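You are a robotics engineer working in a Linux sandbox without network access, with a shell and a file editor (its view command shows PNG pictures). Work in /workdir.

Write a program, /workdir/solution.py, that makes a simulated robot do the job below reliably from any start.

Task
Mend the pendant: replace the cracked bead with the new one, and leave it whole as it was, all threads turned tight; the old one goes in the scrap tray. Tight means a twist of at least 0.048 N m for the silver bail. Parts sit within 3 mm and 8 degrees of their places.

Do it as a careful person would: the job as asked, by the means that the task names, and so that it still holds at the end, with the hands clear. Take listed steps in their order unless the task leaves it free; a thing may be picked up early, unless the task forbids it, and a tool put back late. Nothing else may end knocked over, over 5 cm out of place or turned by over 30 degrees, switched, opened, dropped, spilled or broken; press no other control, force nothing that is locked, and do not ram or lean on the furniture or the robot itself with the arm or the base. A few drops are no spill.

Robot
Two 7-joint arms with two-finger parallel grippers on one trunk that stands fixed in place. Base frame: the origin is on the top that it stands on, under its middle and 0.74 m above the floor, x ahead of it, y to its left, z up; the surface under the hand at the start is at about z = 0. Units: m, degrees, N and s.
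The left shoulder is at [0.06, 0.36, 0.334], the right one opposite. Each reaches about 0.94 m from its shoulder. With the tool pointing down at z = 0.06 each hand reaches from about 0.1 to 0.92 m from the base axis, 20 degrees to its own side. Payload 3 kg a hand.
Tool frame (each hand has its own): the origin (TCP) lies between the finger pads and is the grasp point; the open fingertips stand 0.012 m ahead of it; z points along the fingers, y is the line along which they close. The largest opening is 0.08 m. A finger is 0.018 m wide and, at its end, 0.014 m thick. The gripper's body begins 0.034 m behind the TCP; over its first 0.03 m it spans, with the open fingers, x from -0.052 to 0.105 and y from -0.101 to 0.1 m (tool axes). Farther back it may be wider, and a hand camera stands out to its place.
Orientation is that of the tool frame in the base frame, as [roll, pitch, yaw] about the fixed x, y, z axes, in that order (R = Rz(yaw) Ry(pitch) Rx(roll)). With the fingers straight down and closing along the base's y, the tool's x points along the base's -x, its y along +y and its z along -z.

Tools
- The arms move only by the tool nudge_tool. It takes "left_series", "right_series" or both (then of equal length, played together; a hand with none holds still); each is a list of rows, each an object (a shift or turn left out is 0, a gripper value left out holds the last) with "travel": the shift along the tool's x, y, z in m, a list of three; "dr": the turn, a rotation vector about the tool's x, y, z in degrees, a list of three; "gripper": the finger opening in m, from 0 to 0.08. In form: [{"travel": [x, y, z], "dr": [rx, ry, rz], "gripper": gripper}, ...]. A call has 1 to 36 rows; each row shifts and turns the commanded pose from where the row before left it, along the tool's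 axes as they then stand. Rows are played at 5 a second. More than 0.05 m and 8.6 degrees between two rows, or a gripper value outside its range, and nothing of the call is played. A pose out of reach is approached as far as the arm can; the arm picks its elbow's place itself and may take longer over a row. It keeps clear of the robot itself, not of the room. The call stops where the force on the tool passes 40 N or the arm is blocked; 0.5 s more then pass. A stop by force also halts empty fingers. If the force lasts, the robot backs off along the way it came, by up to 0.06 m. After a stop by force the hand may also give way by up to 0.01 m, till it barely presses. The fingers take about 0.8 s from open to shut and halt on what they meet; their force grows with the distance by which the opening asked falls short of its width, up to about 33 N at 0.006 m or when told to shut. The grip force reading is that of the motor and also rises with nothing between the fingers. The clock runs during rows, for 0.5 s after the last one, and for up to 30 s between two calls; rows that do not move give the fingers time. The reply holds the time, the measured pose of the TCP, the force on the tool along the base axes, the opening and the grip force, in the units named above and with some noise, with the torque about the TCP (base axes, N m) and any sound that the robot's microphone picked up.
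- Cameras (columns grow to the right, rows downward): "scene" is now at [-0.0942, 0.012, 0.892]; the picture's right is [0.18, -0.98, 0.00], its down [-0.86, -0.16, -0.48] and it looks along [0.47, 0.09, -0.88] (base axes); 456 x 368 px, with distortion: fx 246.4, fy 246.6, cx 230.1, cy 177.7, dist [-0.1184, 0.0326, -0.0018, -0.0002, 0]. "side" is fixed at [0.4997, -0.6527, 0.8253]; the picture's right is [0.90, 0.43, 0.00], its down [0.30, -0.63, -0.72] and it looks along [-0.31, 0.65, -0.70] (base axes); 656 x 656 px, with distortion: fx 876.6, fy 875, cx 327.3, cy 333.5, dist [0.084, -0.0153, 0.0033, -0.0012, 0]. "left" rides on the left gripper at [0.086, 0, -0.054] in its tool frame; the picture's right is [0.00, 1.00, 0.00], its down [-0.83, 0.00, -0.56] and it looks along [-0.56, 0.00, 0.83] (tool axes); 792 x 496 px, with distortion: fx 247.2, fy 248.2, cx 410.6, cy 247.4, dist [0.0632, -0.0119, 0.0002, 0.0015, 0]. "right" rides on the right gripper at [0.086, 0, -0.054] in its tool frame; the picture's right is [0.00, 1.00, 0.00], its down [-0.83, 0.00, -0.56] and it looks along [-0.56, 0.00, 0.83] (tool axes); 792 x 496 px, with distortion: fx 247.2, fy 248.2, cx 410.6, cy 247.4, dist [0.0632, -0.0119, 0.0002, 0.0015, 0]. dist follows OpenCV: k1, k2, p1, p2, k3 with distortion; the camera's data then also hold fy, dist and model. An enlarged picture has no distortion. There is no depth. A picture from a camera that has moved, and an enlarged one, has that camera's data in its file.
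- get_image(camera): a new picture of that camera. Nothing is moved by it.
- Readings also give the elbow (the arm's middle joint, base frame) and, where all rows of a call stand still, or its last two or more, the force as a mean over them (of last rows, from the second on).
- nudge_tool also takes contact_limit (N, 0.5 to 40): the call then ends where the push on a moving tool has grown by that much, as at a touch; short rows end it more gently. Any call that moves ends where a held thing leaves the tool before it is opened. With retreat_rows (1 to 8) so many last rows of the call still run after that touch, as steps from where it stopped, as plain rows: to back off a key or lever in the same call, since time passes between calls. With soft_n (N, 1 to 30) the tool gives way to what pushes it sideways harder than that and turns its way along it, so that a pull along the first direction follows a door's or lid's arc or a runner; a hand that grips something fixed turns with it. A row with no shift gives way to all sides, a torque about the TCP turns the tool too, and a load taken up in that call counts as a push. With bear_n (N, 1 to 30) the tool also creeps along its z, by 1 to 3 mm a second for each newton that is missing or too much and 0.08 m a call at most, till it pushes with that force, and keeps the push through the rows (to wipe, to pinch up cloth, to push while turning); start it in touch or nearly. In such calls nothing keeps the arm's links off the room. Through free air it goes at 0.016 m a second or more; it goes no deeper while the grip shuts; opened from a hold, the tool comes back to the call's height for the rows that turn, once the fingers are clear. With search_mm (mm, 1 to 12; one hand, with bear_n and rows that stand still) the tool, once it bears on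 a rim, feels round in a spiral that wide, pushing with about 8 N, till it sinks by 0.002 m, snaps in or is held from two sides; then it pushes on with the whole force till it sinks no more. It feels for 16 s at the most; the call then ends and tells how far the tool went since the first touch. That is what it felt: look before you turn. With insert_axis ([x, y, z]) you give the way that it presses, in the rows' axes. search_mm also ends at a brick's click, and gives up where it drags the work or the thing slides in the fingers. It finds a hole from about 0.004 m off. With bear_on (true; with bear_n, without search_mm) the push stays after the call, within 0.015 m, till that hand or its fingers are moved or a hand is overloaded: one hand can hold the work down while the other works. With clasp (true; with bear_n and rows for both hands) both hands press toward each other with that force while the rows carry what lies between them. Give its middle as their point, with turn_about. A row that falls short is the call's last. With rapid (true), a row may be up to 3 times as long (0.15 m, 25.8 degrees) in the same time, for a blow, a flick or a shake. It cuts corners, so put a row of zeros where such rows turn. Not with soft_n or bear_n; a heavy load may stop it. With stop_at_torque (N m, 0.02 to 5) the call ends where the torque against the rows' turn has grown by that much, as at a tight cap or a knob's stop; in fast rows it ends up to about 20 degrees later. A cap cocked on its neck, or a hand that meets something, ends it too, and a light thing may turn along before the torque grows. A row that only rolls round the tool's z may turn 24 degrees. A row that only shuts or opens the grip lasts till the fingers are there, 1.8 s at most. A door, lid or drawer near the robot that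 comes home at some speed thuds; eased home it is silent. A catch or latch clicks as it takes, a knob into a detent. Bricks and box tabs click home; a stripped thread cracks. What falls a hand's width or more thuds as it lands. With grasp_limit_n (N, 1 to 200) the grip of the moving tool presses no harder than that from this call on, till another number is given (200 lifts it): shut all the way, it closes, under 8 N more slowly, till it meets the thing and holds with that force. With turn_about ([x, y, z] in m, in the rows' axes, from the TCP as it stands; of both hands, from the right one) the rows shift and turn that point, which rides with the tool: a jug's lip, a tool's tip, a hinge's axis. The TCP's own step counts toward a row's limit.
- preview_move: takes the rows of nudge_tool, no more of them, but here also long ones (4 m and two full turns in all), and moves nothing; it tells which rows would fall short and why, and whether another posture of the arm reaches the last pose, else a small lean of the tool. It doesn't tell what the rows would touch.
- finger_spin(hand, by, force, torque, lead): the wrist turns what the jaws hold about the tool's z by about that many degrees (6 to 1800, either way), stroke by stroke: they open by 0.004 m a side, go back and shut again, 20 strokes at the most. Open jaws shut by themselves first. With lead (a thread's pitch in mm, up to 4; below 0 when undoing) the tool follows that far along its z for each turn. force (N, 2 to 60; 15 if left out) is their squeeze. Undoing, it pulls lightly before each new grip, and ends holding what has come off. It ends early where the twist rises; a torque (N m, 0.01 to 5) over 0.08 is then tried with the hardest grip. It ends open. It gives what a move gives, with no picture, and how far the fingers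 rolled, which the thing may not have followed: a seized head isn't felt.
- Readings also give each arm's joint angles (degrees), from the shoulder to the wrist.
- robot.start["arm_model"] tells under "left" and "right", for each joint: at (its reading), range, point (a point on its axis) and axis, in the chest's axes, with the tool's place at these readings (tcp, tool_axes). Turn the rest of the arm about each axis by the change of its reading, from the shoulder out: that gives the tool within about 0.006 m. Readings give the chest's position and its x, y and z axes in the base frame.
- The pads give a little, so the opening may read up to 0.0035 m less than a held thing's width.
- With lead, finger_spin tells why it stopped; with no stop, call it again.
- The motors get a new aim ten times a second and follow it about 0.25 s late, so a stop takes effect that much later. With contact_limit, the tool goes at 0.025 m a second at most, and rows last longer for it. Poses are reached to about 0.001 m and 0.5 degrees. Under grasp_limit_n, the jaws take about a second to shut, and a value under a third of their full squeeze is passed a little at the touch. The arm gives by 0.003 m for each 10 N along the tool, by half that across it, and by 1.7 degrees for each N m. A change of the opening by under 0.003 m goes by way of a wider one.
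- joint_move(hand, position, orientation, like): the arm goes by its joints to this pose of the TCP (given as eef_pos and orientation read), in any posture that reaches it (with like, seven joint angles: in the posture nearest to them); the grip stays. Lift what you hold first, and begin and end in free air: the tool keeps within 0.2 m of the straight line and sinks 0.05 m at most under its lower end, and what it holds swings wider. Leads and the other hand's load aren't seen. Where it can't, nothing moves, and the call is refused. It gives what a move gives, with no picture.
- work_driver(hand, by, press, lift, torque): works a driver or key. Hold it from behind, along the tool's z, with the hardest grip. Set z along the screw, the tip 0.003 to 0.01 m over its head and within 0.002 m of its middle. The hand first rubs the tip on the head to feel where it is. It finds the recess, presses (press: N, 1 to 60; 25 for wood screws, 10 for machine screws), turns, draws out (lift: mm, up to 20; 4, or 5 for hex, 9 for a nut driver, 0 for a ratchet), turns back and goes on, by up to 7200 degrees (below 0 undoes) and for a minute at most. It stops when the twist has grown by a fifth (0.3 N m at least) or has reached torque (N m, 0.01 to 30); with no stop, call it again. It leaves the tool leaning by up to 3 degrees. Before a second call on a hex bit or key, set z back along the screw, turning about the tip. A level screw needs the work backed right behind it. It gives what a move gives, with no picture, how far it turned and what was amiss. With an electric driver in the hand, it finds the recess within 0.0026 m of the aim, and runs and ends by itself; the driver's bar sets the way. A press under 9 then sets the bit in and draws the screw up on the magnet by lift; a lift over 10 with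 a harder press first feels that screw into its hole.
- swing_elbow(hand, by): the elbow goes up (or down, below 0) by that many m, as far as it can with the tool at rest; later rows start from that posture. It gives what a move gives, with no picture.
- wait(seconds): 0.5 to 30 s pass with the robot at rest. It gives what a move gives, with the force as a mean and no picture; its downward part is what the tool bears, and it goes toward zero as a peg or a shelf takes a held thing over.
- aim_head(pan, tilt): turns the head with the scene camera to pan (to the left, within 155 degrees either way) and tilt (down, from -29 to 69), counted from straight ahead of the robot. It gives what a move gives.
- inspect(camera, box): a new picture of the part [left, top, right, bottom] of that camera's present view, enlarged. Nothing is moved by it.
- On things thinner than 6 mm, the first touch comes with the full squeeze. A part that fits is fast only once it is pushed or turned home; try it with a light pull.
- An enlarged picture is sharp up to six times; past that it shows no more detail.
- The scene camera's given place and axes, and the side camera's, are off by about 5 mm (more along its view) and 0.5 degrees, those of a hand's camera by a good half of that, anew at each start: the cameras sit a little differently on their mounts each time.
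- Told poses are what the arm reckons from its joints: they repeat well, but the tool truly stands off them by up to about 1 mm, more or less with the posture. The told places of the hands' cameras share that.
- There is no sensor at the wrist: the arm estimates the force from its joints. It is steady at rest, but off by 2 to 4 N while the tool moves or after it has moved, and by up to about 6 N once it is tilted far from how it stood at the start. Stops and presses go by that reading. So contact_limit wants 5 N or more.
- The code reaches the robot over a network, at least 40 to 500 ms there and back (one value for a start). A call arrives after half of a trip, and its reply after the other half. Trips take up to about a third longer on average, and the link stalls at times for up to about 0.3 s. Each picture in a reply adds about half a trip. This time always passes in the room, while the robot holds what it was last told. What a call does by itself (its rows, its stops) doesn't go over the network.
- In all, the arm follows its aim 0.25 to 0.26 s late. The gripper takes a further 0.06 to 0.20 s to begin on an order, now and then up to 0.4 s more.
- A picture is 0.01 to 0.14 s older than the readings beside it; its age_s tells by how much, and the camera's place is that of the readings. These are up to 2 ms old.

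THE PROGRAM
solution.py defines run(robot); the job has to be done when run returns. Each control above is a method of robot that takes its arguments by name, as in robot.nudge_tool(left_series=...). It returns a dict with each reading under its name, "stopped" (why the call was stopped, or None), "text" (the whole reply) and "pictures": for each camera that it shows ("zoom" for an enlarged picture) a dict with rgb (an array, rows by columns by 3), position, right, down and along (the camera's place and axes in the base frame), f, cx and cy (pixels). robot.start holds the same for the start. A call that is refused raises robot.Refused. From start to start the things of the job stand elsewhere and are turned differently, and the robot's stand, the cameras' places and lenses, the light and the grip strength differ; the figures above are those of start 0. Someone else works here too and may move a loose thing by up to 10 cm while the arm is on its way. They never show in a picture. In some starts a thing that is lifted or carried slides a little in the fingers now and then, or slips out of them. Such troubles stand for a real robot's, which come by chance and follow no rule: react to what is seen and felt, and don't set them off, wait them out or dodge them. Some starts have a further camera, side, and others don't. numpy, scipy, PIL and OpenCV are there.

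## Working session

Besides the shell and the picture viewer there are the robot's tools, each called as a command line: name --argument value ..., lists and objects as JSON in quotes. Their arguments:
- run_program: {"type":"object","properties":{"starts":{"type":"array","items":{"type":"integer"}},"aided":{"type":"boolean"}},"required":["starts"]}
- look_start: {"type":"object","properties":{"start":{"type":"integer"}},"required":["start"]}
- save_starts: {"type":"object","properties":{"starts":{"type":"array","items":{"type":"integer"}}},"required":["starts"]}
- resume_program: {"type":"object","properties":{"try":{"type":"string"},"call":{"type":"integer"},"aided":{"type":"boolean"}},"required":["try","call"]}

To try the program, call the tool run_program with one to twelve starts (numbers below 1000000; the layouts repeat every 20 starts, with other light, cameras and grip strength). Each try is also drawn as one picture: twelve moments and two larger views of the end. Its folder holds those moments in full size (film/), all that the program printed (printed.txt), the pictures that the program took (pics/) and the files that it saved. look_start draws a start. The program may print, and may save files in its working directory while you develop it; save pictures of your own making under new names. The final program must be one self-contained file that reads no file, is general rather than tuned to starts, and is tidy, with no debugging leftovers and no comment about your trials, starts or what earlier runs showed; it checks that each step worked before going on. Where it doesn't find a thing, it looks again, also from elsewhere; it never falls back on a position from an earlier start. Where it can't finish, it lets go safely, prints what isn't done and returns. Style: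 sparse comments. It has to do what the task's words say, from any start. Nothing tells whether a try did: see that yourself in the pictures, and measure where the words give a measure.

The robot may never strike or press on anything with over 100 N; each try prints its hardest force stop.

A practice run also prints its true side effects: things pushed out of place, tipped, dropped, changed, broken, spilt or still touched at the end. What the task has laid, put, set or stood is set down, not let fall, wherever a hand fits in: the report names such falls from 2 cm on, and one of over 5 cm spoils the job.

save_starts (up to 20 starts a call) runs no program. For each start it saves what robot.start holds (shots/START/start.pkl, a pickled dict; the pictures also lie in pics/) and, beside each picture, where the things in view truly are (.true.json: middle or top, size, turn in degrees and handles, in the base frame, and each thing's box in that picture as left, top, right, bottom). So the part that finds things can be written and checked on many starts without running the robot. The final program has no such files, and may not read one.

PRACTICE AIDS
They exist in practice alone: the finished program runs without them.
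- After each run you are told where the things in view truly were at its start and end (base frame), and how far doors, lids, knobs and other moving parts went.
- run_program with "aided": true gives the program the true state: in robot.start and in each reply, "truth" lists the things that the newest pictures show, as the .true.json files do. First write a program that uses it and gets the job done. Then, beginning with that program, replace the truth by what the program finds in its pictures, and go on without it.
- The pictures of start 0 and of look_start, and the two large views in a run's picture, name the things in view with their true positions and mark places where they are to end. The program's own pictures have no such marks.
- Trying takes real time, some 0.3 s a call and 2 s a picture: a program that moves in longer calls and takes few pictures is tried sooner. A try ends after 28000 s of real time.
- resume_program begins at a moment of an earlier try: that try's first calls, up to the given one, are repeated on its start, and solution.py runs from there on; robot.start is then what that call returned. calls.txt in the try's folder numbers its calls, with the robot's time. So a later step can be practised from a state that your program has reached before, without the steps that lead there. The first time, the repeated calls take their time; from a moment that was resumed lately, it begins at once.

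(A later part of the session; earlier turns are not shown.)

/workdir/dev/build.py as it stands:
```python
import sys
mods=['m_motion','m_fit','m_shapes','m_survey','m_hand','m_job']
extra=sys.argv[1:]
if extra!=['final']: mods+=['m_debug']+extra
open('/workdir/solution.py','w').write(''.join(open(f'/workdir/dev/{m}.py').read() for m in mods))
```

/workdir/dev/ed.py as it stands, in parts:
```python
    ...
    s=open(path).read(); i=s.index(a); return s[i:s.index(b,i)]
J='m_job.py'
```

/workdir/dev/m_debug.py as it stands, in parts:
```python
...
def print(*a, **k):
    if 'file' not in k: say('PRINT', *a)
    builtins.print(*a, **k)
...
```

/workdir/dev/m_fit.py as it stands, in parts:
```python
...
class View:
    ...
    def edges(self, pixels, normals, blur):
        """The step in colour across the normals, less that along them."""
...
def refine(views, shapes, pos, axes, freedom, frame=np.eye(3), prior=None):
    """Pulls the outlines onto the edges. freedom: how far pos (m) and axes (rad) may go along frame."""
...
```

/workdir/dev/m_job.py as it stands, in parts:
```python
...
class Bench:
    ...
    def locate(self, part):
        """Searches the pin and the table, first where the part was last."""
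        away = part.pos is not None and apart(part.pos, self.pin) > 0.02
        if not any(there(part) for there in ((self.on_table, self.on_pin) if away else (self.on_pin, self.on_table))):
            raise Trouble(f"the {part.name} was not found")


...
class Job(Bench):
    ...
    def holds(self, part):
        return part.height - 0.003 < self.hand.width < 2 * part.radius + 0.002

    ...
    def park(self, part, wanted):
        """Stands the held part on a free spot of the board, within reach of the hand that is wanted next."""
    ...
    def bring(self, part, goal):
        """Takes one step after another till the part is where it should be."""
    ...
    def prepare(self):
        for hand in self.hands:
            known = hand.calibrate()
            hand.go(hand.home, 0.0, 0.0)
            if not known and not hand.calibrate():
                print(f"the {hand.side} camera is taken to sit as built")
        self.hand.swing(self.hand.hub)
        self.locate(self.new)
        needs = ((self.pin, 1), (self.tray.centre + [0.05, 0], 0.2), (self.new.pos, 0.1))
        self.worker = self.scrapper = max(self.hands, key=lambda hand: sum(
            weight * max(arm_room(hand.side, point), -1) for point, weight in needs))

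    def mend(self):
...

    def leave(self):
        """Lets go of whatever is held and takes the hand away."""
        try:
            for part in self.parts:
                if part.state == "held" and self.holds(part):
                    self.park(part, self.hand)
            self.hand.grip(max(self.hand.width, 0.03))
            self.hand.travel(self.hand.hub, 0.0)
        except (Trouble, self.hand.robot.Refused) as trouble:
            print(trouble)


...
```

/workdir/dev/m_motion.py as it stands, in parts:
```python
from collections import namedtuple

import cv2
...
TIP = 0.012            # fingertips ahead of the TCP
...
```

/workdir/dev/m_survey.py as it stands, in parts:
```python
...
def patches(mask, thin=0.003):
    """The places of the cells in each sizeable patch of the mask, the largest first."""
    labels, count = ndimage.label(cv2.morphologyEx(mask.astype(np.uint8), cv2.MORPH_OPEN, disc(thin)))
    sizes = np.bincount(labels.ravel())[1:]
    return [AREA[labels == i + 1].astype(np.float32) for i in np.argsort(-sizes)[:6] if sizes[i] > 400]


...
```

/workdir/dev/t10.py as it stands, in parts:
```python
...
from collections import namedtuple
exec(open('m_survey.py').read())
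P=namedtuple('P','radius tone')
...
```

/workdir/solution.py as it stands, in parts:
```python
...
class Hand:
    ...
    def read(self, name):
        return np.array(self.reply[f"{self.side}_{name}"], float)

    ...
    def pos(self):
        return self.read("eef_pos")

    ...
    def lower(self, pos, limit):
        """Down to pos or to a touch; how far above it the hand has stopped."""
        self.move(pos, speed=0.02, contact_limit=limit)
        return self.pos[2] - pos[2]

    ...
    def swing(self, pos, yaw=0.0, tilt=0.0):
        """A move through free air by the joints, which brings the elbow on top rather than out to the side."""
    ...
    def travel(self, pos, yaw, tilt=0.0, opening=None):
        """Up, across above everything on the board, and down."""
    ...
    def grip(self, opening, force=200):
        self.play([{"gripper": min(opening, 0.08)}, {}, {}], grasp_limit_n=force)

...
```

```bash
cd /workdir/dev; python build.py final; cd ..; wc solution.py; awk 'length>120{print FILENAME": "FNR": "length}' solution.py; python -m pyflakes solution.py 2>&1 | head; python - <<'E'
import ast,re,collections
s=open('/workdir/solution.py').read()
t=ast.parse(s)
names=collections.Counter(re.findall(r'[A-Za-z_]\w*',s))
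for n in ast.walk(t):
    if isinstance(n,(ast.FunctionDef,ast.ClassDef)) and names[n.name]<2: print('unused def',n.name)
    if isinstance(n,ast.Name) and isinstance(n.ctx,ast.Store) and names[n.id]<2: print('unused',n.id)
    if isinstance(n,ast.Attribute) and isinstance(n.ctx,ast.Store) and names[n.attr]<2: print('unused attr',n.attr)
for f in ast.walk(t):
    if isinstance(f,ast.FunctionDef):
        loads={n.id for n in ast.walk(f) if isinstance(n,ast.Name) and isinstance(n.ctx,ast.Load)}
        for a in f.args.args:
            if a.arg not in loads and a.arg!='self': print('unused arg',f.name,a.arg)
        for n in ast.walk(f):
            if isinstance(n,ast.Name) and isinstance(n.ctx,ast.Store) and n.id not in loads and n.id!='_': print('unused local',f.name,n.id)
E
grep -n "prior\|frame" solution.py; grep -n "refine(\|grid(" solution.py; grep -n "#" solution.py
```

```text
 1212  6648 56641 solution.py
python3.13: No module named pyflakes
unused def run
unused local patches count
244:def grid(spread, step, frame=np.eye(3)):
246:    return np.stack(np.meshgrid(*ticks), -1).reshape(-1, 3) @ frame.T
249:def refine(views, shapes, pos, axes, freedom, frame=np.eye(3), prior=None):
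250:    """Pulls the outlines onto the edges. freedom: how far pos (m) and axes (rad) may go along frame."""
252:    state = np.r_[frame.T @ (pos - (pos if prior is None else prior)), 0, 0, 0]
253:    base, upright = pos - frame @ state[:3], axes
256:        return base + frame @ s[:3], Rotation.from_rotvec(frame @ s[3:]).as_matrix() @ upright
844:        self.grasp = self.grasp_axes = None     # the held part, in the tool frame
58:    points = np.stack(np.meshgrid(*axes), -1).reshape(-1, 3)
244:def grid(spread, step, frame=np.eye(3)):
246:    return np.stack(np.meshgrid(*ticks), -1).reshape(-1, 3) @ frame.T
249:def refine(views, shapes, pos, axes, freedom, frame=np.eye(3), prior=None):
314:AREA = np.stack(np.meshgrid(np.arange(0.04, 0.54, CELL), np.arange(-0.42, 0.42, CELL), indexing="ij"), -1)
557:        pos, _ = search([view], pads, self.pos, self.axes, grid((0.007, 0.007, 0.012), 0.0008, view.axes.T), 0.0008)
558:        pos, _, score = refine([view], pads, pos, self.axes, [0.01] * 3 + [0] * 3)
618:    pos, _ = search(views, shapes, pos, axes, grid((spread, spread, rise), step), step)
619:    return refine(views, shapes, pos, axes, [0.01, 0.01, rise, 0, 0, turn])
624:    offsets = grid([0.0003] * 3, 0.0003)
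627:    return refine(views, RING_SHAPES, pos, axes, [0.0003] * 3 + [0, 0, 0.2])[1]
9:TIP = 0.012            # fingertips ahead of the TCP
10:HOME = np.array([0.45, 0.34, 0.41])     # where the idle hand waits
11:HUB = np.array([0.38, 0.05, 0.36])      # free air over the board
54:# ---------------------------------------------------------------- clearance
144:# ---------------------------------------------------------------- pictures
201:# ---------------------------------------------------------------- fitting shapes to pictures
310:# ---------------------------------------------------------------- maps of the table
406:# ---------------------------------------------------------------- hands
564:# ---------------------------------------------------------------- the parts
566:HOVER = 0.028           # the TCP above the pin's top, with a held part clear of it
567:PALM = 0.032            # the TCP goes no farther below the pin's top with the hand upright
570:FLAT = 36               # degrees between the flats of the bail's cap
571:MATCH = 0.45            # the least score of a fit that is believed
582:        self.state = "pin"      # or tight, held, loose, tray, lost
584:        self.slack = 0.0012     # how far it may seem to have slid in the fingers
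630:# ---------------------------------------------------------------- the bench
725:        # A toppled part is tried in many directions, so it has to fit better.
839:# ---------------------------------------------------------------- the job
844:        self.grasp = self.grasp_axes = None     # the held part, in the tool frame
845:        self.seated = self.facing = None        # the bail's height and its ring's direction as first found
846:        self.screwed = True                     # whether the bail is in its thread
847:        self.chosen, self.failed = None, []     # the present step's stance, and those of steps that went wrong
959:            # Best such that the hand need not turn far to give the ring its old direction.
```

```bash
cd /workdir/dev; python - <<'E'
def sub(f, old, new):
    s=open(f).read(); assert s.count(old)==1,(f,old); open(f,'w').write(s.replace(old,new))
sub('m_motion.py','from collections import namedtuple\n','''"""Mends the bead pendant: unscrews the bail, sets the beads above the cracked one aside, scraps that, threads the new
one and the others in their old order, and screws the bail tight. All things are found with the hands' cameras."""

from collections import namedtuple
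''')
sub('m_fit.py','''def refine(views, shapes, pos, axes, freedom, frame=np.eye(3), prior=None):
    """Pulls the outlines onto the edges. freedom: how far pos (m) and axes (rad) may go along frame."""
    freedom = np.asarray(freedom, float)
    state = np.r_[frame.T @ (pos - (pos if prior is None else prior)), 0, 0, 0]
    base, upright = pos - frame @ state[:3], axes

    def pose(s):
        return base + frame @ s[:3], Rotation.from_rotvec(frame @ s[3:]).as_matrix() @ upright
''','''def refine(views, shapes, first_pos, first_axes, freedom):
    """Pulls the outlines onto the edges. freedom: how far the place (m) and the axes (rad) may go about x, y and z."""
    state = np.zeros(6)

    def pose(s):
        return first_pos + s[:3], Rotation.from_rotvec(s[3:]).as_matrix() @ first_axes
''')
sub('m_survey.py','labels, count = ndimage.label','labels, _ = ndimage.label')
sub('m_job.py','''        self.hand.swing(self.hand.hub)
        self.locate(self.new)
''','''        self.hand.swing(self.hand.hub)
        self.bring(self.new, "loose")
''')
s=open('m_job.py').read()
i=s.index('    def leave(self):')
s=s[:i]+'''    def misplaced(self):
        goals = {self.cracked: "tray", self.bail: "tight"}
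        return [part.name for part in self.parts if part.state != goals.get(part, "pin")]

    def put_aside(self):
        for part in self.parts:
            if part.state == "held" and self.holds(part):
                self.park(part, self.hand)

    def let_go(self):
        """Opens the fingers; what they still hold is first lowered onto whatever lies under it."""
        hand = self.hand
        if any(part.state == "held" and self.holds(part) for part in self.parts):
            hand.lower(np.r_[hand.pos[:2], TIP + 0.002], 7)
        hand.grip(max(hand.width, 0.03))

    def withdraw(self):
        self.hand.travel(self.hand.hub, 0.0)


def run(robot):
    job = Job(robot)
    try:
        job.mend()
        print("The pendant is mended.")
    except Exception as trouble:
        print(f"Not done: {trouble}. Not in place: {', '.join(job.misplaced()) or 'nothing'}.")
    for last_step in (job.put_aside, job.let_go, job.withdraw):
        try:
            last_step()
        except (Trouble, robot.Refused) as trouble:
            print(trouble)
'''
open('m_job.py','w').write(s)
E
python build.py final; cd ..; awk 'length>120{print FILENAME": "FNR": "length}' solution.py; python -c "import solution; print('ok')"; cd dev; cat t22.py | head -30; timeout 300 python t22.py | tail -12 | cut -c1-200; cp ../solution.py sol_final1.py
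```

```text
ok
from sv import *
import glob,re
from multiprocessing import Pool
# all zoom looks at loose parts with fresh truth: compare the measured lean with the true one
class B(Bench):
    def __init__(s): pass
def work(run):
    out=[]; S=shots(run); b=B()
    class H: pass
    b.bail=Part("bail", 0.0075, 0.012, 0.0, 0.008, (0.17, -0.34, 0.5), BAIL_SHAPES)
    parts={'pink bead':Part("pink bead", 0.007, 0.01, -0.012, 0.009, (0.5, -0.26, 0.45)),'black bead':Part("black bead", 0.0078, 0.011, -0.0225, 0.0085, (0.2, -0.3, -0.4)),'amber bead':Part("amber bead", 0.009, 0.013, -0.0345, 0.0075, (0.68, -1.0, 0.0)),'new bead':Part("new bead", 0.011, 0.016, -0.049, 0.009, (-0.75, -0.3, 0.1)),'bail':b.bail}
    v=mk([d for d in S if d['point'] is None][0]); b.base=board_tone(v); b.board=find_board(v,b.base); b.tray=find_tray(v,b.base); b.pin=np.r_[find_vice(v,b.base)[:2],.14]
    seen={}
    for d in S:
        n=d['tag'].split('|')[0]
        if d['point'] is None or n not in parts or d['point'][2]>.05: continue
        t=d['truth'].get('silver bail' if n=='bail' else n)
        if not t: continue
        c=np.array(t['centre']); near=apart(c,np.array(d['point']))<.012
        key=(n,near,t['tilt'],tuple(np.round(c,2)),round(d['pos'][2],1))
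        seen[key]=seen.get(key,0)+1
        if seen[key]>(1 if near else 3): continue
        if near and min(t['tilt'],180-t['tilt'])<5 and d['t']%1>.3: continue
        v=mk(d); p=parts[n]; t0=time.time()
        F=b.fits(p,v,np.array(d['point']),.007)
        if not F: continue
        pos,axes,sc=max(F,key=lambda f:f[2]+.05*f[1][2,2]); ok=sc+.05*axes[2,2]>=.58 and p.has_colour(v,pos,axes,b.base)
        lean=np.degrees(np.arccos(abs(axes[2,2]))); tl=min(t['tilt'],180-t['tilt'])
        bad=(near and (not ok or abs(lean-tl)>15)) or (not near and ok)
        if bad or (near and tl>5): out.append(f"{run} {d['t']} {n} near={near} z={d['pos'][2]:.2f} ok={ok} sc={sc:.2f} lean {lean:.0f} true {tl} err {np.round((pos-c)*1000).tolist()} {time.time()-t0:.1f}s {'BAD' if bad else ''}")
030_start43 n=3
030_start44 571.4 bail near=True z=0.32 ok=False sc=0.50 lean 45 true 66 err [-8.0, 2.0, 3.0] 2.4s BAD
030_start44 n=14
030_start45 512.2 pink bead near=True z=0.32 ok=True sc=0.79 lean 45 true 46 err [-0.0, 2.0, 1.0] 3.5s 
030_start45 520.7 pink bead near=True z=0.05 ok=True sc=0.72 lean 45 true 46 err [1.0, 1.0, 1.0] 2.3s 
030_start45 n=9
030_start47 481.8 bail near=True z=0.32 ok=False sc=0.47 lean 45 true 90 err [-3.0, 3.0, 2.0] 3.1s BAD
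030_start47 n=12
030_start51 384.9 black bead near=True z=0.32 ok=True sc=0.64 lean 0 true 30 err [-1.0, 2.0, -2.0] 2.5s BAD
030_start51 n=6
030_start53 525.4 bail near=True z=0.32 ok=False sc=0.48 lean 45 true 68 err [-1.0, 7.0, 3.0] 3.0s BAD
030_start53 n=13
```

run_program --starts '[125,126,127,128,129,130,131,132,133,142,143,144]'

```text
start 125: the program ran to its end; ended at 586 s after 240 calls; force stops 0; side effects: none; picture: runs/043_start125/film.png
truly, at the start (base frame, m): purple bead middle [0.21, -0.02, 0.076], turned -90.0 degrees; new bead middle [0.164, -0.212, 0.016], turned -7.0 degrees; amber bead middle [0.21, -0.02, 0.105], turned -90.0 degrees; black bead middle [0.21, -0.02, 0.117], turned -90.0 degrees; silver bail middle [0.21, -0.02, 0.145], turned -90.0 degrees; cracked bead middle [0.21, -0.02, 0.091], turned -90.0 degrees; scrap tray top [0.225, 0.12, 0.012], turned 90.0 degrees; pendant leaflet middle [0.496, -0.109, 0.133], turned -82.0 degrees; purple cloth middle [0.377, -0.474, 0.0], its own corners [[0.249, -0.343, 0.001], [0.244, -0.592, 0.001], [0.497, -0.599, 0.001], [0.501, -0.35, 0.002]], 100% lying open
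truly, at the end (base frame, m): purple bead middle [0.21, -0.02, 0.076], turned -90.0 degrees; new bead middle [0.21, -0.02, 0.091], turned 43.0 degrees; amber bead middle [0.21, -0.02, 0.105], turned -88.0 degrees; black bead middle [0.21, -0.02, 0.117], turned -88.0 degrees; pink bead middle [0.21, -0.02, 0.128], turned -88.0 degrees; silver bail middle [0.21, -0.02, 0.145], turned -93.0 degrees; cracked bead middle [0.228, 0.116, 0.02], turned -121.0 degrees; scrap tray top [0.225, 0.12, 0.012], turned 90.0 degrees; pendant leaflet middle [0.496, -0.109, 0.133], turned -82.0 degrees; scrap tray middle [0.225, 0.12, 0.017], turned -90.0 degrees; pendant vice middle [0.21, -0.02, 0.074], turned -90.0 degrees; blue work board middle [0.19, -0.02, 0.004], turned -90.0 degrees; purple cloth middle [0.377, -0.474, 0.0], its own corners [[0.249, -0.343, 0.001], [0.244, -0.592, 0.001], [0.497, -0.599, 0.001], [0.501, -0.35, 0.002]], 100% lying open
The pendant is mended.

start 126: the program ran to its end; ended at 579 s after 250 calls; force stops 0; side effects: none; picture: runs/043_start126/film.png
truly, at the start (base frame, m): white bead middle [0.21, 0.08, 0.065], turned -90.0 degrees; purple bead middle [0.21, 0.08, 0.076], turned -90.0 degrees; new bead middle [0.176, -0.133, 0.008], turned -124.0 degrees; amber bead middle [0.21, 0.08, 0.105], turned -90.0 degrees; black bead middle [0.21, 0.08, 0.117], turned -90.0 degrees; pink bead middle [0.21, 0.08, 0.128], turned -90.0 degrees; silver bail middle [0.21, 0.08, 0.145], turned -90.0 degrees; cracked bead middle [0.21, 0.08, 0.091], turned -90.0 degrees; scrap tray top [0.225, 0.22, 0.012], turned 90.0 degrees; pendant leaflet middle [0.512, 0.006, 0.133], turned -83.0 degrees
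truly, at the end (base frame, m): white bead middle [0.21, 0.08, 0.065], turned -90.0 degrees; purple bead middle [0.21, 0.08, 0.076], turned -90.0 degrees; new bead middle [0.209, 0.08, 0.091], turned 48.0 degrees; amber bead middle [0.21, 0.08, 0.105], turned -91.0 degrees; black bead middle [0.209, 0.08, 0.117], turned -91.0 degrees; pink bead middle [0.21, 0.08, 0.128], turned -95.0 degrees; silver bail middle [0.21, 0.08, 0.145], turned -91.0 degrees; cracked bead middle [0.229, 0.22, 0.02], turned -107.0 degrees; scrap tray top [0.225, 0.22, 0.012], turned 90.0 degrees; pendant leaflet middle [0.512, 0.006, 0.133], turned -83.0 degrees; pendant vice middle [0.21, 0.08, 0.074], turned -90.0 degrees; blue work board middle [0.19, 0.08, 0.004], turned -90.0 degrees
The pendant is mended.

start 127: the program ran to its end; ended at 548 s after 221 calls; force stops 0; side effects: none; picture: runs/043_start127/film.png
truly, at the start (base frame, m): purple bead middle [0.21, -0.02, 0.076], turned -90.0 degrees; new bead middle [0.127, -0.083, 0.016], turned 21.0 degrees; amber bead middle [0.21, -0.02, 0.105], turned -90.0 degrees; black bead middle [0.21, -0.02, 0.117], turned -90.0 degrees; silver bail middle [0.21, -0.02, 0.145], turned -90.0 degrees; cracked bead middle [0.21, -0.02, 0.091], turned -90.0 degrees; scrap tray top [0.294, -0.126, 0.011], turned 97.0 degrees; pendant leaflet middle [0.509, 0.084, 0.133], turned -107.0 degrees
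truly, at the end (base frame, m): new bead middle [0.209, -0.019, 0.091], turned 4.0 degrees; amber bead middle [0.209, -0.02, 0.105], turned -88.0 degrees; black bead middle [0.209, -0.02, 0.117], turned -90.0 degrees; pink bead middle [0.209, -0.019, 0.128], turned -88.0 degrees; silver bail middle [0.209, -0.019, 0.145], turned 86.0 degrees; cracked bead middle [0.307, -0.131, 0.017], turned -110.0 degrees; scrap tray top [0.295, -0.126, 0.011], turned 97.0 degrees; pendant leaflet middle [0.509, 0.084, 0.133], turned -107.0 degrees; pendant vice middle [0.209, -0.019, 0.074], turned -91.0 degrees; scrap tray middle [0.296, -0.126, 0.016], turned -83.0 degrees; blue work board middle [0.19, -0.02, 0.004], turned -90.0 degrees; purple cloth middle [0.377, -0.474, 0.0], its own corners [[0.249, -0.343, 0.001], [0.244, -0.592, 0.001], [0.497, -0.599, 0.001], [0.501, -0.35, 0.002]], 100% lying open
The pendant is mended.

start 128: the program ran to its end; ended at 543 s after 230 calls; force stops 0; side effects: none; picture: runs/043_start128/film.png
truly, at the start (base frame, m): white bead middle [0.21, 0.08, 0.065], turned -90.0 degrees; purple bead middle [0.21, 0.08, 0.076], turned -90.0 degrees; new bead middle [0.282, -0.036, 0.016], turned 92.0 degrees; amber bead middle [0.21, 0.08, 0.105], turned -90.0 degrees; black bead middle [0.21, 0.08, 0.117], turned -90.0 degrees; pink bead middle [0.21, 0.08, 0.128], turned -90.0 degrees; silver bail middle [0.21, 0.08, 0.145], turned -90.0 degrees; cracked bead middle [0.21, 0.08, 0.091], turned -90.0 degrees; scrap tray top [0.225, 0.22, 0.012], turned 90.0 degrees; pendant leaflet middle [0.479, 0.083, 0.133], turned -107.0 degrees; scrap tray middle [0.225, 0.22, 0.017], turned -90.0 degrees
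truly, at the end (base frame, m): white bead middle [0.21, 0.08, 0.065], turned -90.0 degrees; purple bead middle [0.21, 0.08, 0.076], turned -90.0 degrees; new bead middle [0.21, 0.079, 0.091], turned 88.0 degrees; amber bead middle [0.21, 0.08, 0.105], turned -91.0 degrees; black bead middle [0.21, 0.08, 0.117], turned -92.0 degrees; pink bead middle [0.21, 0.08, 0.128], turned -91.0 degrees; silver bail middle [0.21, 0.08, 0.145], turned -89.0 degrees; cracked bead middle [0.228, 0.219, 0.02], turned -108.0 degrees; scrap tray top [0.225, 0.22, 0.012], turned 90.0 degrees; pendant leaflet middle [0.479, 0.083, 0.133], turned -107.0 degrees; pendant vice middle [0.21, 0.08, 0.074], turned -90.0 degrees; blue work board middle [0.19, 0.08, 0.004], turned -90.0 degrees
The pendant is mended.

start 129: the program ran to its end; ended at 608 s after 222 calls; force stops 0; side effects: none; picture: runs/043_start129/film.png
truly, at the start (base frame, m): purple bead middle [0.21, -0.02, 0.076], turned -90.0 degrees; new bead middle [0.319, -0.193, 0.008], turned -164.0 degrees; amber bead middle [0.21, -0.02, 0.105], turned -90.0 degrees; black bead middle [0.21, -0.02, 0.117], turned -90.0 degrees; silver bail middle [0.21, -0.02, 0.145], turned -90.0 degrees; cracked bead middle [0.21, -0.02, 0.091], turned -90.0 degrees; scrap tray top [0.225, 0.12, 0.012], turned 90.0 degrees; pendant leaflet middle [0.513, -0.017, 0.133], turned -87.0 degrees
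truly, at the end (base frame, m): purple bead middle [0.21, -0.02, 0.076], turned -90.0 degrees; new bead middle [0.211, -0.02, 0.091], turned -159.0 degrees; amber bead middle [0.21, -0.02, 0.105], turned -89.0 degrees; black bead middle [0.211, -0.02, 0.117], turned -89.0 degrees; pink bead middle [0.21, -0.02, 0.128], turned -89.0 degrees; silver bail middle [0.21, -0.02, 0.145], turned -96.0 degrees; cracked bead middle [0.23, 0.116, 0.02], turned -119.0 degrees; scrap tray top [0.225, 0.12, 0.012], turned 90.0 degrees; pendant leaflet middle [0.513, -0.017, 0.133], turned -87.0 degrees; scrap tray middle [0.225, 0.12, 0.017], turned -90.0 degrees; pendant vice middle [0.21, -0.02, 0.074], turned -90.0 degrees; blue work board middle [0.19, -0.02, 0.004], turned -90.0 degrees; purple cloth middle [0.377, -0.474, 0.0], its own corners [[0.249, -0.343, 0.001], [0.244, -0.592, 0.001], [0.497, -0.599, 0.001], [0.501, -0.35, 0.002]], 100% lying open
The pendant is mended.

start 130: the program ran to its end; ended at 625 s after 270 calls; force stops 0; side effects: none; picture: runs/043_start130/film.png
truly, at the start (base frame, m): white bead middle [0.21, 0.08, 0.065], turned -90.0 degrees; purple bead middle [0.21, 0.08, 0.076], turned -90.0 degrees; new bead middle [0.149, -0.115, 0.016], turned 45.0 degrees; amber bead middle [0.21, 0.08, 0.105], turned -90.0 degrees; black bead middle [0.21, 0.08, 0.117], turned -90.0 degrees; pink bead middle [0.21, 0.08, 0.128], turned -90.0 degrees; silver bail middle [0.21, 0.08, 0.145], turned -90.0 degrees; cracked bead middle [0.21, 0.08, 0.091], turned -90.0 degrees; scrap tray top [0.225, 0.22, 0.012], turned 90.0 degrees; pendant leaflet middle [0.495, 0.21, 0.133], turned -100.0 degrees
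truly, at the end (base frame, m): white bead middle [0.21, 0.08, 0.065], turned -90.0 degrees; purple bead middle [0.21, 0.08, 0.076], turned -90.0 degrees; new bead middle [0.21, 0.081, 0.091], turned 45.0 degrees; amber bead middle [0.21, 0.081, 0.105], turned -93.0 degrees; black bead middle [0.21, 0.08, 0.117], turned -93.0 degrees; pink bead middle [0.21, 0.081, 0.128], turned -94.0 degrees; silver bail middle [0.21, 0.08, 0.145], turned 89.0 degrees; cracked bead middle [0.229, 0.22, 0.02], turned -109.0 degrees; scrap tray top [0.225, 0.22, 0.012], turned 90.0 degrees; pendant leaflet middle [0.495, 0.21, 0.133], turned -100.0 degrees; pendant vice middle [0.21, 0.08, 0.074], turned -90.0 degrees; blue work board middle [0.19, 0.08, 0.004], turned -90.0 degrees
The pendant is mended.

start 131: the program ran to its end; ended at 561 s after 233 calls; force stops 0; side effects: none; picture: runs/043_start131/film.png
truly, at the start (base frame, m): white bead middle [0.21, -0.02, 0.065], turned -90.0 degrees; purple bead middle [0.21, -0.02, 0.076], turned -90.0 degrees; new bead middle [0.304, -0.11, 0.008], turned 65.0 degrees; amber bead middle [0.21, -0.02, 0.105], turned -90.0 degrees; black bead middle [0.21, -0.02, 0.117], turned -90.0 degrees; pink bead middle [0.21, -0.02, 0.128], turned -90.0 degrees; silver bail middle [0.21, -0.02, 0.145], turned -90.0 degrees; cracked bead middle [0.21, -0.02, 0.091], turned -90.0 degrees; scrap tray top [0.225, 0.12, 0.012], turned 90.0 degrees; pendant leaflet middle [0.482, -0.027, 0.133], turned -103.0 degrees; scrap tray middle [0.225, 0.12, 0.017], turned -90.0 degrees
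truly, at the end (base frame, m): white bead middle [0.21, -0.02, 0.065], turned -90.0 degrees; purple bead middle [0.21, -0.02, 0.076], turned -90.0 degrees; new bead middle [0.21, -0.021, 0.091], turned 79.0 degrees; amber bead middle [0.209, -0.02, 0.105], turned -100.0 degrees; black bead middle [0.21, -0.021, 0.117], turned -94.0 degrees; pink bead middle [0.21, -0.02, 0.128], turned -94.0 degrees; silver bail middle [0.21, -0.02, 0.145], turned -92.0 degrees; cracked bead middle [0.233, 0.12, 0.02], turned -102.0 degrees; scrap tray top [0.225, 0.12, 0.012], turned 90.0 degrees; pendant leaflet middle [0.482, -0.027, 0.133], turned -103.0 degrees; pendant vice middle [0.21, -0.02, 0.074], turned -90.0 degrees; blue work board middle [0.19, -0.02, 0.004], turned -90.0 degrees; scrap tray middle [0.225, 0.12, 0.017], turned -90.0 degrees
The pendant is mended.

start 132: the program ran to its end; ended at 546 s after 225 calls; force stops 0; side effects: none; picture: runs/043_start132/film.png
truly, at the start (base frame, m): white bead middle [0.21, -0.02, 0.065], turned -90.0 degrees; purple bead middle [0.21, -0.02, 0.076], turned -90.0 degrees; new bead middle [0.286, -0.004, 0.016], turned -77.0 degrees; amber bead middle [0.21, -0.02, 0.105], turned -90.0 degrees; black bead middle [0.21, -0.02, 0.117], turned -90.0 degrees; pink bead middle [0.21, -0.02, 0.128], turned -90.0 degrees; silver bail middle [0.21, -0.02, 0.145], turned -90.0 degrees; cracked bead middle [0.21, -0.02, 0.091], turned -90.0 degrees; scrap tray top [0.225, 0.12, 0.012], turned 90.0 degrees; pendant leaflet middle [0.504, -0.013, 0.133], turned -74.0 degrees
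truly, at the end (base frame, m): white bead middle [0.21, -0.02, 0.065], turned -90.0 degrees; purple bead middle [0.21, -0.02, 0.076], turned -90.0 degrees; new bead middle [0.209, -0.02, 0.091], turned -112.0 degrees; amber bead middle [0.21, -0.02, 0.105], turned -93.0 degrees; black bead middle [0.21, -0.02, 0.117], turned -31.0 degrees; pink bead middle [0.21, -0.02, 0.128], turned -94.0 degrees; silver bail middle [0.21, -0.02, 0.145], turned -91.0 degrees; cracked bead middle [0.229, 0.125, 0.02], turned -60.0 degrees; scrap tray top [0.225, 0.12, 0.012], turned 90.0 degrees; pendant leaflet middle [0.504, -0.013, 0.133], turned -74.0 degrees; pendant vice middle [0.21, -0.02, 0.074], turned -90.0 degrees; blue work board middle [0.19, -0.02, 0.004], turned -90.0 degrees; scrap tray middle [0.225, 0.12, 0.017], turned -90.0 degrees
The pendant is mended.

start 133: the program ran to its end; ended at 572 s after 243 calls; force stops 0; side effects: none; picture: runs/043_start133/film.png
truly, at the start (base frame, m): white bead middle [0.21, -0.07, 0.065], turned -90.0 degrees; purple bead middle [0.21, -0.07, 0.076], turned -90.0 degrees; new bead middle [0.288, -0.056, 0.016], turned 30.0 degrees; amber bead middle [0.21, -0.07, 0.105], turned -90.0 degrees; black bead middle [0.21, -0.07, 0.117], turned -90.0 degrees; pink bead middle [0.21, -0.07, 0.128], turned -90.0 degrees; silver bail middle [0.21, -0.07, 0.145], turned -90.0 degrees; cracked bead middle [0.21, -0.07, 0.091], turned -90.0 degrees; scrap tray top [0.221, -0.249, 0.012], turned 7.0 degrees; pendant leaflet middle [0.519, -0.076, 0.133], turned -102.0 degrees; purple cloth middle [0.377, -0.523, 0.0], its own corners [[0.249, -0.393, 0.001], [0.245, -0.642, 0.001], [0.497, -0.649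, 0.001], [0.501, -0.4, 0.002]], 100% lying open
truly, at the end (base frame, m): white bead middle [0.21, -0.071, 0.065], turned -94.0 degrees; purple bead middle [0.21, -0.071, 0.076], turned -94.0 degrees; new bead middle [0.21, -0.071, 0.091], turned 34.0 degrees; amber bead middle [0.21, -0.071, 0.105], turned -92.0 degrees; black bead middle [0.209, -0.071, 0.117], turned -90.0 degrees; pink bead middle [0.209, -0.071, 0.128], turned -91.0 degrees; silver bail middle [0.21, -0.071, 0.145], turned -98.0 degrees; cracked bead middle [0.224, -0.248, 0.02], turned -66.0 degrees; scrap tray top [0.221, -0.249, 0.012], turned 7.0 degrees; pendant leaflet middle [0.519, -0.076, 0.133], turned -102.0 degrees; pendant vice middle [0.21, -0.071, 0.074], turned -94.0 degrees; blue work board middle [0.19, -0.07, 0.004], turned -90.0 degrees
The pendant is mended.

start 142: the program ran to its end; ended at 568 s after 223 calls; force stops 0; side effects: none; picture: runs/043_start142/film.png
truly, at the start (base frame, m): white bead middle [0.21, -0.07, 0.065], turned -90.0 degrees; purple bead middle [0.21, -0.07, 0.076], turned -90.0 degrees; new bead middle [0.243, -0.232, 0.016], turned 60.0 degrees; amber bead middle [0.21, -0.07, 0.105], turned -90.0 degrees; black bead middle [0.21, -0.07, 0.117], turned -90.0 degrees; pink bead middle [0.21, -0.07, 0.128], turned -90.0 degrees; silver bail middle [0.21, -0.07, 0.145], turned -90.0 degrees; cracked bead middle [0.21, -0.07, 0.091], turned -90.0 degrees; scrap tray top [0.225, 0.07, 0.012], turned 90.0 degrees; pendant leaflet middle [0.495, 0.064, 0.133], turned -91.0 degrees; purple cloth middle [0.377, -0.523, 0.0], its own corners [[0.249, -0.393, 0.001], [0.245, -0.642, 0.001], [0.497, -0.649, 0.001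], [0.501, -0.4, 0.002]], 100% lying open
truly, at the end (base frame, m): white bead middle [0.21, -0.07, 0.065], turned -90.0 degrees; purple bead middle [0.21, -0.07, 0.076], turned -90.0 degrees; new bead middle [0.211, -0.07, 0.091], turned 65.0 degrees; amber bead middle [0.21, -0.07, 0.105], turned -89.0 degrees; black bead middle [0.21, -0.07, 0.117], turned -89.0 degrees; pink bead middle [0.21, -0.07, 0.128], turned -89.0 degrees; silver bail middle [0.21, -0.07, 0.145], turned -95.0 degrees; cracked bead middle [0.23, 0.065, 0.02], turned -119.0 degrees; scrap tray top [0.225, 0.07, 0.012], turned 90.0 degrees; pendant leaflet middle [0.495, 0.064, 0.133], turned -91.0 degrees; scrap tray middle [0.225, 0.07, 0.017], turned -90.0 degrees; pendant vice middle [0.21, -0.07, 0.074], turned -90.0 degrees; blue work board middle [0.19, -0.07, 0.004], turned -90.0 degrees
The pendant is mended.

start 143: the program ran to its end; ended at 621 s after 268 calls; force stops 0; side effects: none; picture: runs/043_start143/film.png
truly, at the start (base frame, m): white bead middle [0.21, -0.02, 0.065], turned -90.0 degrees; purple bead middle [0.21, -0.02, 0.076], turned -90.0 degrees; new bead middle [0.124, -0.068, 0.016], turned 159.0 degrees; amber bead middle [0.21, -0.02, 0.105], turned -90.0 degrees; black bead middle [0.21, -0.02, 0.117], turned -90.0 degrees; pink bead middle [0.21, -0.02, 0.128], turned -90.0 degrees; silver bail middle [0.21, -0.02, 0.145], turned -90.0 degrees; cracked bead middle [0.21, -0.02, 0.091], turned -90.0 degrees; scrap tray top [0.225, 0.12, 0.012], turned 90.0 degrees; pendant leaflet middle [0.506, -0.036, 0.133], turned -71.0 degrees; scrap tray middle [0.225, 0.12, 0.017], turned -90.0 degrees; purple cloth middle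 [0.377, -0.474, 0.0], its own corners [[0.249, -0.343, 0.001], [0.244, -0.592, 0.001], [0.497, -0.599, 0.001], [0.501, -0.35, 0.002]], 100% lying open
truly, at the end (base frame, m): white bead middle [0.21, -0.02, 0.065], turned -91.0 degrees; purple bead middle [0.21, -0.02, 0.076], turned -91.0 degrees; new bead middle [0.21, -0.02, 0.091], turned -44.0 degrees; amber bead middle [0.21, -0.02, 0.105], turned -89.0 degrees; black bead middle [0.21, -0.02, 0.117], turned -89.0 degrees; pink bead middle [0.21, -0.02, 0.128], turned -88.0 degrees; silver bail middle [0.21, -0.02, 0.145], turned -93.0 degrees; cracked bead middle [0.229, 0.12, 0.02], turned -75.0 degrees; scrap tray top [0.225, 0.12, 0.012], turned 90.0 degrees; pendant leaflet middle [0.506, -0.036, 0.133], turned -71.0 degrees; scrap tray middle [0.225, 0.12, 0.017], turned -90.0 degrees; pendant vice middle [0.21, -0.02, 0.074], turned -91.0 degrees; blue work board middle [0.19, -0.02, 0.004], turned -90.0 degrees; purple cloth middle [0.377, -0.474, 0.0], its own corners [[0.249, -0.343, 0.001], [0.244, -0.592, 0.001], [0.497, -0.599, 0.001], [0.501, -0.35, 0.002]], 100% lying open
The pendant is mended.

start 144: the program ran to its end; ended at 593 s after 242 calls; force stops 0; side effects: none; picture: runs/043_start144/film.png
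truly, at the start (base frame, m): white bead middle [0.21, -0.02, 0.065], turned -90.0 degrees; purple bead middle [0.21, -0.02, 0.076], turned -90.0 degrees; new bead middle [0.113, -0.012, 0.016], turned 138.0 degrees; amber bead middle [0.21, -0.02, 0.105], turned -90.0 degrees; black bead middle [0.21, -0.02, 0.117], turned -90.0 degrees; pink bead middle [0.21, -0.02, 0.128], turned -90.0 degrees; silver bail middle [0.21, -0.02, 0.145], turned -90.0 degrees; cracked bead middle [0.21, -0.02, 0.091], turned -90.0 degrees; scrap tray top [0.298, -0.145, 0.011], turned 102.0 degrees; pendant leaflet middle [0.512, -0.021, 0.133], turned -80.0 degrees; purple cloth middle [0.377, -0.473, 0.0], its own corners [[0.249, -0.343, 0.001], [0.245, -0.592, 0.001], [0.497, -0.599, 0.001], [0.501, -0.35, 0.002]], 100% lying open
truly, at the end (base frame, m): white bead middle [0.21, -0.02, 0.065], turned -90.0 degrees; purple bead middle [0.21, -0.02, 0.076], turned -90.0 degrees; new bead middle [0.21, -0.019, 0.091], turned -164.0 degrees; amber bead middle [0.209, -0.019, 0.105], turned -90.0 degrees; black bead middle [0.21, -0.02, 0.117], turned -89.0 degrees; pink bead middle [0.209, -0.02, 0.128], turned -89.0 degrees; silver bail middle [0.21, -0.02, 0.145], turned -92.0 degrees; cracked bead middle [0.309, -0.149, 0.017], turned -105.0 degrees; scrap tray top [0.299, -0.145, 0.011], turned 102.0 degrees; pendant leaflet middle [0.512, -0.021, 0.133], turned -80.0 degrees; pendant vice middle [0.21, -0.02, 0.074], turned -90.0 degrees; scrap tray middle [0.299, -0.145, 0.016], turned -78.0 degrees; blue work board middle [0.19, -0.02, 0.004], turned -90.0 degrees; purple cloth middle [0.377, -0.473, 0.0], its own corners [[0.249, -0.343, 0.001], [0.245, -0.592,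 0.001], [0.497, -0.599, 0.001], [0.501, -0.35, 0.002]], 100% lying open
The pendant is mended.
```

```bash
cd /workdir/dev; cmp sol_final1.py ../solution.py && echo same; cat x_twist.py; for r in 032 033 034 035 036 037 038 039 040; do echo "== $r"; cat ../runs/${r}_*/printed.txt | cut -c1-200 | head -14; done; tail -22 ../runs/043_start127/calls.txt
```

```text
same


def experiment(robot):
    r = robot.wait(seconds=.5)
    side = 'left' if r['left_eef_pos'][2] < .2 else 'right'
    robot.start = dict(r, pictures=robot.get_image(camera=side)['pictures'])
    h = Hand(robot, side)
    def rep(tag):
        r = robot.wait(seconds=1); robot.get_image(camera=side)
        print(tag, 'yaw', round(h.stance.yaw, 1), 'tz', h.read('ft_torque')[2], r[side + '_ft_torque'][2], 'w', h.width, 'grip', h.read('grip_force'), 'bail', TRUTH['silver bail']['yaw'], 'vice', TRUTH.get('pendant vice', {}).get('yaw'), str(h.reply['stopped'])[:60])
    rep('start')
    f = TRUTH['silver bail']['yaw']; y0 = -15 * h.sign
    h.go(h.pos, f + 36 * round((y0 - f) / 36)); rep('square')
    h.grip(0, 22); rep('gripped')
    h.play([{'dr': [0, 0, 2]}] * 12 + [{}], stop_at_torque=.07); rep('turned')
    h.grip(.024); rep('open')
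    f = TRUTH['silver bail']['yaw']
    h.go(h.pos, f + 36 * round((y0 - f) / 36)); h.grip(0, 22); rep('gripped')
    for k in range(9):
        h.play([{'dr': [0, 0, -.75]}] * 2 + [{}]); rep('undo')
    for k in range(12):
        h.play([{'dr': [0, 0, .75]}] * 2 + [{}]); rep('redo')
== 032
start 224.9 tcp [0.209, 0.081, 0.191] elbow [0.028, -0.267, 0.645] [-14.3, -10.7, 86.6, 142.6, 17.2, 39.6, 43.7] w 0.0148
swung 226.2 tcp [0.21, 0.081, 0.191] elbow [0.062, -0.279, 0.65] [-7.6, -4.3, 79.3, 143.0, 7.1, 38.3, 51.0] w 0.0148
chest axes: [[1.0, 0.0, 0.0], [0.0, 1.0, 0.0], [0.0, 0.0, 1.0]]
up 228.0 tcp [0.21, 0.079, 0.3] elbow [-0.045, -0.301, 0.638] [7.3, -25.0, 60.4, 136.1, 25.4, 59.5, 51.9] w 0.0148
moved [ 0.3800 -0.0500  0.3600] 230.5 tcp [0.38, -0.05, 0.36] elbow [0.041, -0.374, 0.66] [42.3, -18.8, 1.5, 134.5, 0.8, 64.4, 43.2] w 0.0148
down 233.3 tcp [0.211, 0.08, 0.229] elbow [0.066, -0.307, 0.656] [51.4, -5.9, 19.8, 141.8, 2.4, 43.7, 69.5] w 0.0148
moved [0.2100 0.0800 0.2300] 234.5 tcp [0.21, 0.08, 0.23] elbow [0.075, -0.31, 0.656] [67.3, -5.5, 3.9, 141.6, 0.5, 44.1, 71.0] w 0.0148
park 236.8 tcp [0.236, -0.075, 0.19] elbow [0.046, -0.407, 0.657] [63.3, -23.0, -5.9, 166.6, -3.6, 36.3, 47.7] w 0.0148
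swung 237.7 tcp [0.236, -0.075, 0.19] elbow [0.046, -0.407, 0.657] [63.4, -23.0, -5.9, 166.6, -3.6, 36.3, 47.6] w 0.0148
sim 237.7
== 033
start 226.7 tcp [0.209, 0.081, 0.3] elbow [-0.054, -0.295, 0.633] [4.3, -26.8, 63.0, 135.5, 27.6, 60.7, 50.2] w 0.0148
moved [ 0.3800 -0.0500  0.3600] 229.4 tcp [0.379, -0.05, 0.36] elbow [0.04, -0.374, 0.66] [42.2, -18.9, 1.8, 134.6, 0.4, 64.4, 43.6] w 0.0148
sim 229.4
== 034
start 166.5 tcp [0.209, 0.079, 0.3] elbow [0.117, -0.363, 0.656] [-68.3, 15.6, 141.0, 136.9, -12.0, 56.0, 80.3] w 0.0137
refused [0.2088 0.0792 0.3001] [ 0.3800 -0.0500  0.3600] it found no way there; nothing moved
refused [0.2088 0.0792 0.3001] [0.2088 0.0792 0.3001] it found no way there; nothing moved
down 168.4 tcp [0.209, 0.079, 0.221] elbow [0.102, -0.315, 0.655] [-64.5, 6.6, 135.6, 142.2, -7.0, 42.7, 76.8] w 0.0137
refused [0.2088 0.0794 0.2207] [0.2088 0.0794 0.2207] it found no way there; nothing moved
sim 168.4
== 035
start 166.5 tcp [0.209, 0.079, 0.3] elbow [0.117, -0.363, 0.656] [-68.3, 15.6, 141.0, 136.9, -12.0, 56.0, 80.3] w 0.0137
down 168.2 tcp [0.209, 0.08, 0.221] elbow [0.105, -0.316, 0.655] [-62.5, 6.9, 133.5, 142.4, -7.4, 42.5, 61.9] w 0.0137
refused [-22.5000   6.9000  93.5000 142.4000  -7.4000  42.5000  61.9000] it found no way there; nothing moved 0.46326231956481934
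refused [-22.5000   6.9000  93.5000 142.4000  -7.4000  42.5000  61.9000] it found no way there; nothing moved 0.5796406269073486
refused [-22.5000   6.9000  93.5000 142.4000  -7.4000  42.5000  61.9000] it found no way there; nothing moved 0.3659248352050781
refused [-22.5000   6.9000  93.5000 142.4000  -7.4000  42.5000  61.9000] it found no way there; nothing moved 0.30847787857055664
refused [-22.5000   6.9000  93.5000 142.4000  -7.4000  42.5000  61.9000] it found no way there; nothing moved 0.34581851959228516
refused [-22.5000   6.9000  93.5000 142.4000  -7.4000  42.5000  61.9000] it found no way there; nothing moved 0.3749852180480957
refused [-22.5000   6.9000  93.5000 142.4000  -7.4000  42.5000  61.9000] it found no way there; nothing moved 0.3703279495239258
refused [-22.5000   6.9000  93.5000 142.4000  -7.4000  42.5000  61.9000] it found no way there; nothing moved 0.3533625602722168
sim 168.2
== 036
start 166.5 tcp [0.209, 0.079, 0.3] elbow [0.117, -0.363, 0.656] [-68.3, 15.6, 141.0, 136.9, -12.0, 56.0, 80.3] w 0.0137
nolike 167.6 tcp [0.228, 0.079, 0.3] elbow [0.126, -0.361, 0.654] [-63.5, 15.7, 134.3, 135.6, -13.7, 56.3, 79.4] w 0.0137
same 168.6 tcp [0.248, 0.079, 0.3] elbow [0.134, -0.358, 0.652] [-59.8, 15.7, 128.5, 134.3, -14.8, 56.6, 77.9] w 0.0137
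down 170.1 tcp [0.21, 0.081, 0.22] elbow [0.115, -0.317, 0.653] [-51.7, 8.1, 122.7, 142.0, -10.5, 42.7, 64.2] w 0.0137
same 171.0 tcp [0.21, 0.08, 0.23] elbow [0.121, -0.326, 0.653] [-52.2, 10.1, 123.4, 141.5, -12.4, 44.6, 65.6] w 0.0137
moved [0.2098 0.0803 0.2298] 176.2 tcp [0.21, 0.08, 0.229] elbow [0.072, -0.31, 0.657] [63.0, -5.6, 8.3, 141.7, 1.1, 43.7, 55.0] w 0.0137
sim 176.2
== 037
start 166.5 tcp [0.209, 0.079, 0.3] elbow [0.117, -0.363, 0.656] [-68.3, 15.6, 141.0, 136.9, -12.0, 56.0, 80.3] w 0.0137
down 168.2 tcp [0.21, 0.08, 0.22] elbow [0.102, -0.314, 0.655] [-64.5, 6.3, 135.5, 142.1, -6.8, 42.7, 76.6] w 0.0137
refused [0.2097 0.0802 0.2202] 0 0 0
refused [0.2097 0.0802 0.2202] 0 0 0
refused [0.2097 0.0802 0.2202] 0 0 -10
refused [0.2097 0.0802 0.2202] 15 0 0
refused [0.2097 0.0802 0.2302] 0 0 0
refused [0.2097 0.0802 0.2702] 0 0 0
refused [0.2097 0.0802 0.2202] 0 20 0
refused [0.2097 0.0802 0.2202] 0 40 0
refused [0.2097 0.0802 0.2202] 0 60 0
refused [0.2597 0.0302 0.2702] 0 0 0
refused [ 0.3800 -0.0500  0.3600] 0 0 0
refused [ 0.3800 -0.0500  0.3600] 0 40 0
== 038
start 166.5 tcp [0.209, 0.079, 0.3] elbow [0.117, -0.363, 0.656] [-68.3, 15.6, 141.0, 136.9, -12.0, 56.0, 80.3] w 0.0137
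down 168.2 tcp [0.21, 0.08, 0.22] elbow [0.102, -0.314, 0.655] [-64.5, 6.3, 135.5, 142.1, -6.8, 42.7, 76.6] w 0.0137
refused [0.2097 0.0802 0.2202] 0 0 0
swung 169.7 tcp [0.21, 0.08, 0.22] elbow [0.141, -0.327, 0.649] [-39.3, 12.7, 110.1, 141.6, -17.5, 44.2, 84.3] w 0.0137
refused [0.2099 0.0801 0.2204] 0 0 0
swung 170.8 tcp [0.21, 0.08, 0.22] elbow [0.159, -0.332, 0.644] [-34.8, 16.0, 105.6, 141.4, -22.2, 45.3, 87.8] w 0.0137
moved [0.2099 0.0801 0.2205] 0 0 0 174.6 tcp [0.21, 0.08, 0.22] elbow [0.075, -0.304, 0.656] [62.3, -4.6, 8.9, 142.1, 1.3, 42.4, 70.0] w 0.0137
sim 174.6
== 039
start yaw 67.4 tz 0.01 0.0 w 0.0231 grip 0.2 bail -103.0 vice -90.0 None
square yaw 5.2 tz 0.0 0.0 w 0.0231 grip 0.0 bail -103.0 vice -90.0 None
gripped yaw 5.0 tz 0.02 0.02 w 0.0139 grip 22.1 bail -103.0 vice -90.0 None
turned yaw 3.8 tz 0.06 0.08 w 0.0139 grip 22.0 bail -104.0 vice -90.0 stopped in row 3 (right hand): the torque grew by the amount
open yaw 3.9 tz 0.09 0.09 w 0.0239 grip 0.0 bail -104.0 vice -90.0 None
gripped yaw 3.9 tz 0.11 0.11 w 0.0139 grip 21.0 bail -104.0 vice -90.0 None
undo yaw 5.2 tz 0.12 0.14 w 0.0139 grip 21.3 bail -103.0 vice -90.0 None
undo yaw 6.8 tz 0.11 0.13 w 0.0139 grip 20.9 bail -102.0 vice -90.0 None
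undo yaw 8.3 tz 0.07 0.08 w 0.0139 grip 21.6 bail -101.0 vice -90.0 None
undo yaw 9.8 tz 0.04 0.05 w 0.0139 grip 21.9 bail -99.0 vice -90.0 None
undo yaw 11.1 tz 0.03 0.04 w 0.0139 grip 21.5 bail -98.0 vice -90.0 None
undo yaw 12.8 tz 0.01 0.01 w 0.0139 grip 21.2 bail -97.0 vice -90.0 None
undo yaw 14.2 tz 0.02 0.02 w 0.0139 grip 21.1 bail -96.0 vice -90.0 None
undo yaw 15.9 tz 0.01 0.01 w 0.0139 grip 20.7 bail -94.0 vice -90.0 None
== 040
start yaw -135.4 tz 0.14 0.16 w 0.0231 grip 0.1 bail -91.0 vice -91.0 None
square yaw -19.0 tz 0.13 0.13 w 0.0231 grip 0.1 bail -91.0 vice -91.0 None
gripped yaw -19.1 tz 0.07 0.06 w 0.0139 grip 21.3 bail -91.0 vice -91.0 None
turned yaw -20.2 tz 0.03 0.04 w 0.0139 grip 20.9 bail -92.0 vice -91.0 stopped in row 2 (left hand): the torque grew by the amount 
open yaw -20.1 tz 0.07 0.05 w 0.0239 grip 0.1 bail -92.0 vice -91.0 None
gripped yaw -20.1 tz 0.05 0.05 w 0.0139 grip 21.1 bail -92.0 vice -91.0 None
undo yaw -18.5 tz 0.15 0.14 w 0.0139 grip 20.8 bail -91.0 vice -91.0 None
undo yaw -17.3 tz 0.24 0.24 w 0.0139 grip 20.9 bail -90.0 vice -91.0 None
undo yaw -15.6 tz 0.23 0.23 w 0.0139 grip 20.7 bail -89.0 vice -91.0 None
undo yaw -14.1 tz 0.18 0.22 w 0.0139 grip 21.0 bail -87.0 vice -91.0 None
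undo yaw -12.6 tz 0.09 0.08 w 0.0139 grip 20.8 bail -86.0 vice -91.0 None
undo yaw -11.2 tz 0.13 0.09 w 0.0139 grip 20.7 bail -85.0 vice -91.0 None
undo yaw -9.6 tz 0.12 0.07 w 0.0139 grip 20.8 bail -84.0 vice -91.0 None
undo yaw -8.0 tz 0.1 0.11 w 0.0139 grip 21.4 bail -82.0 vice -91.0 None
200 468.9 s nudge_tool
201 469.0 s inspect
202 471.8 s nudge_tool
203 471.9 s inspect
204 473.5 s nudge_tool
205 475.3 s nudge_tool
206 522.7 s finger_spin
207 527.1 s nudge_tool
208 529.1 s nudge_tool
209 531.3 s nudge_tool
210 532.7 s nudge_tool
211 533.9 s nudge_tool
212 536.3 s nudge_tool
213 537.3 s nudge_tool
214 537.4 s inspect
215 540.3 s nudge_tool
216 540.4 s inspect
217 541.9 s nudge_tool
218 543.9 s nudge_tool
219 544.0 s get_image
220 545.6 s nudge_tool
221 548.0 s nudge_tool
```

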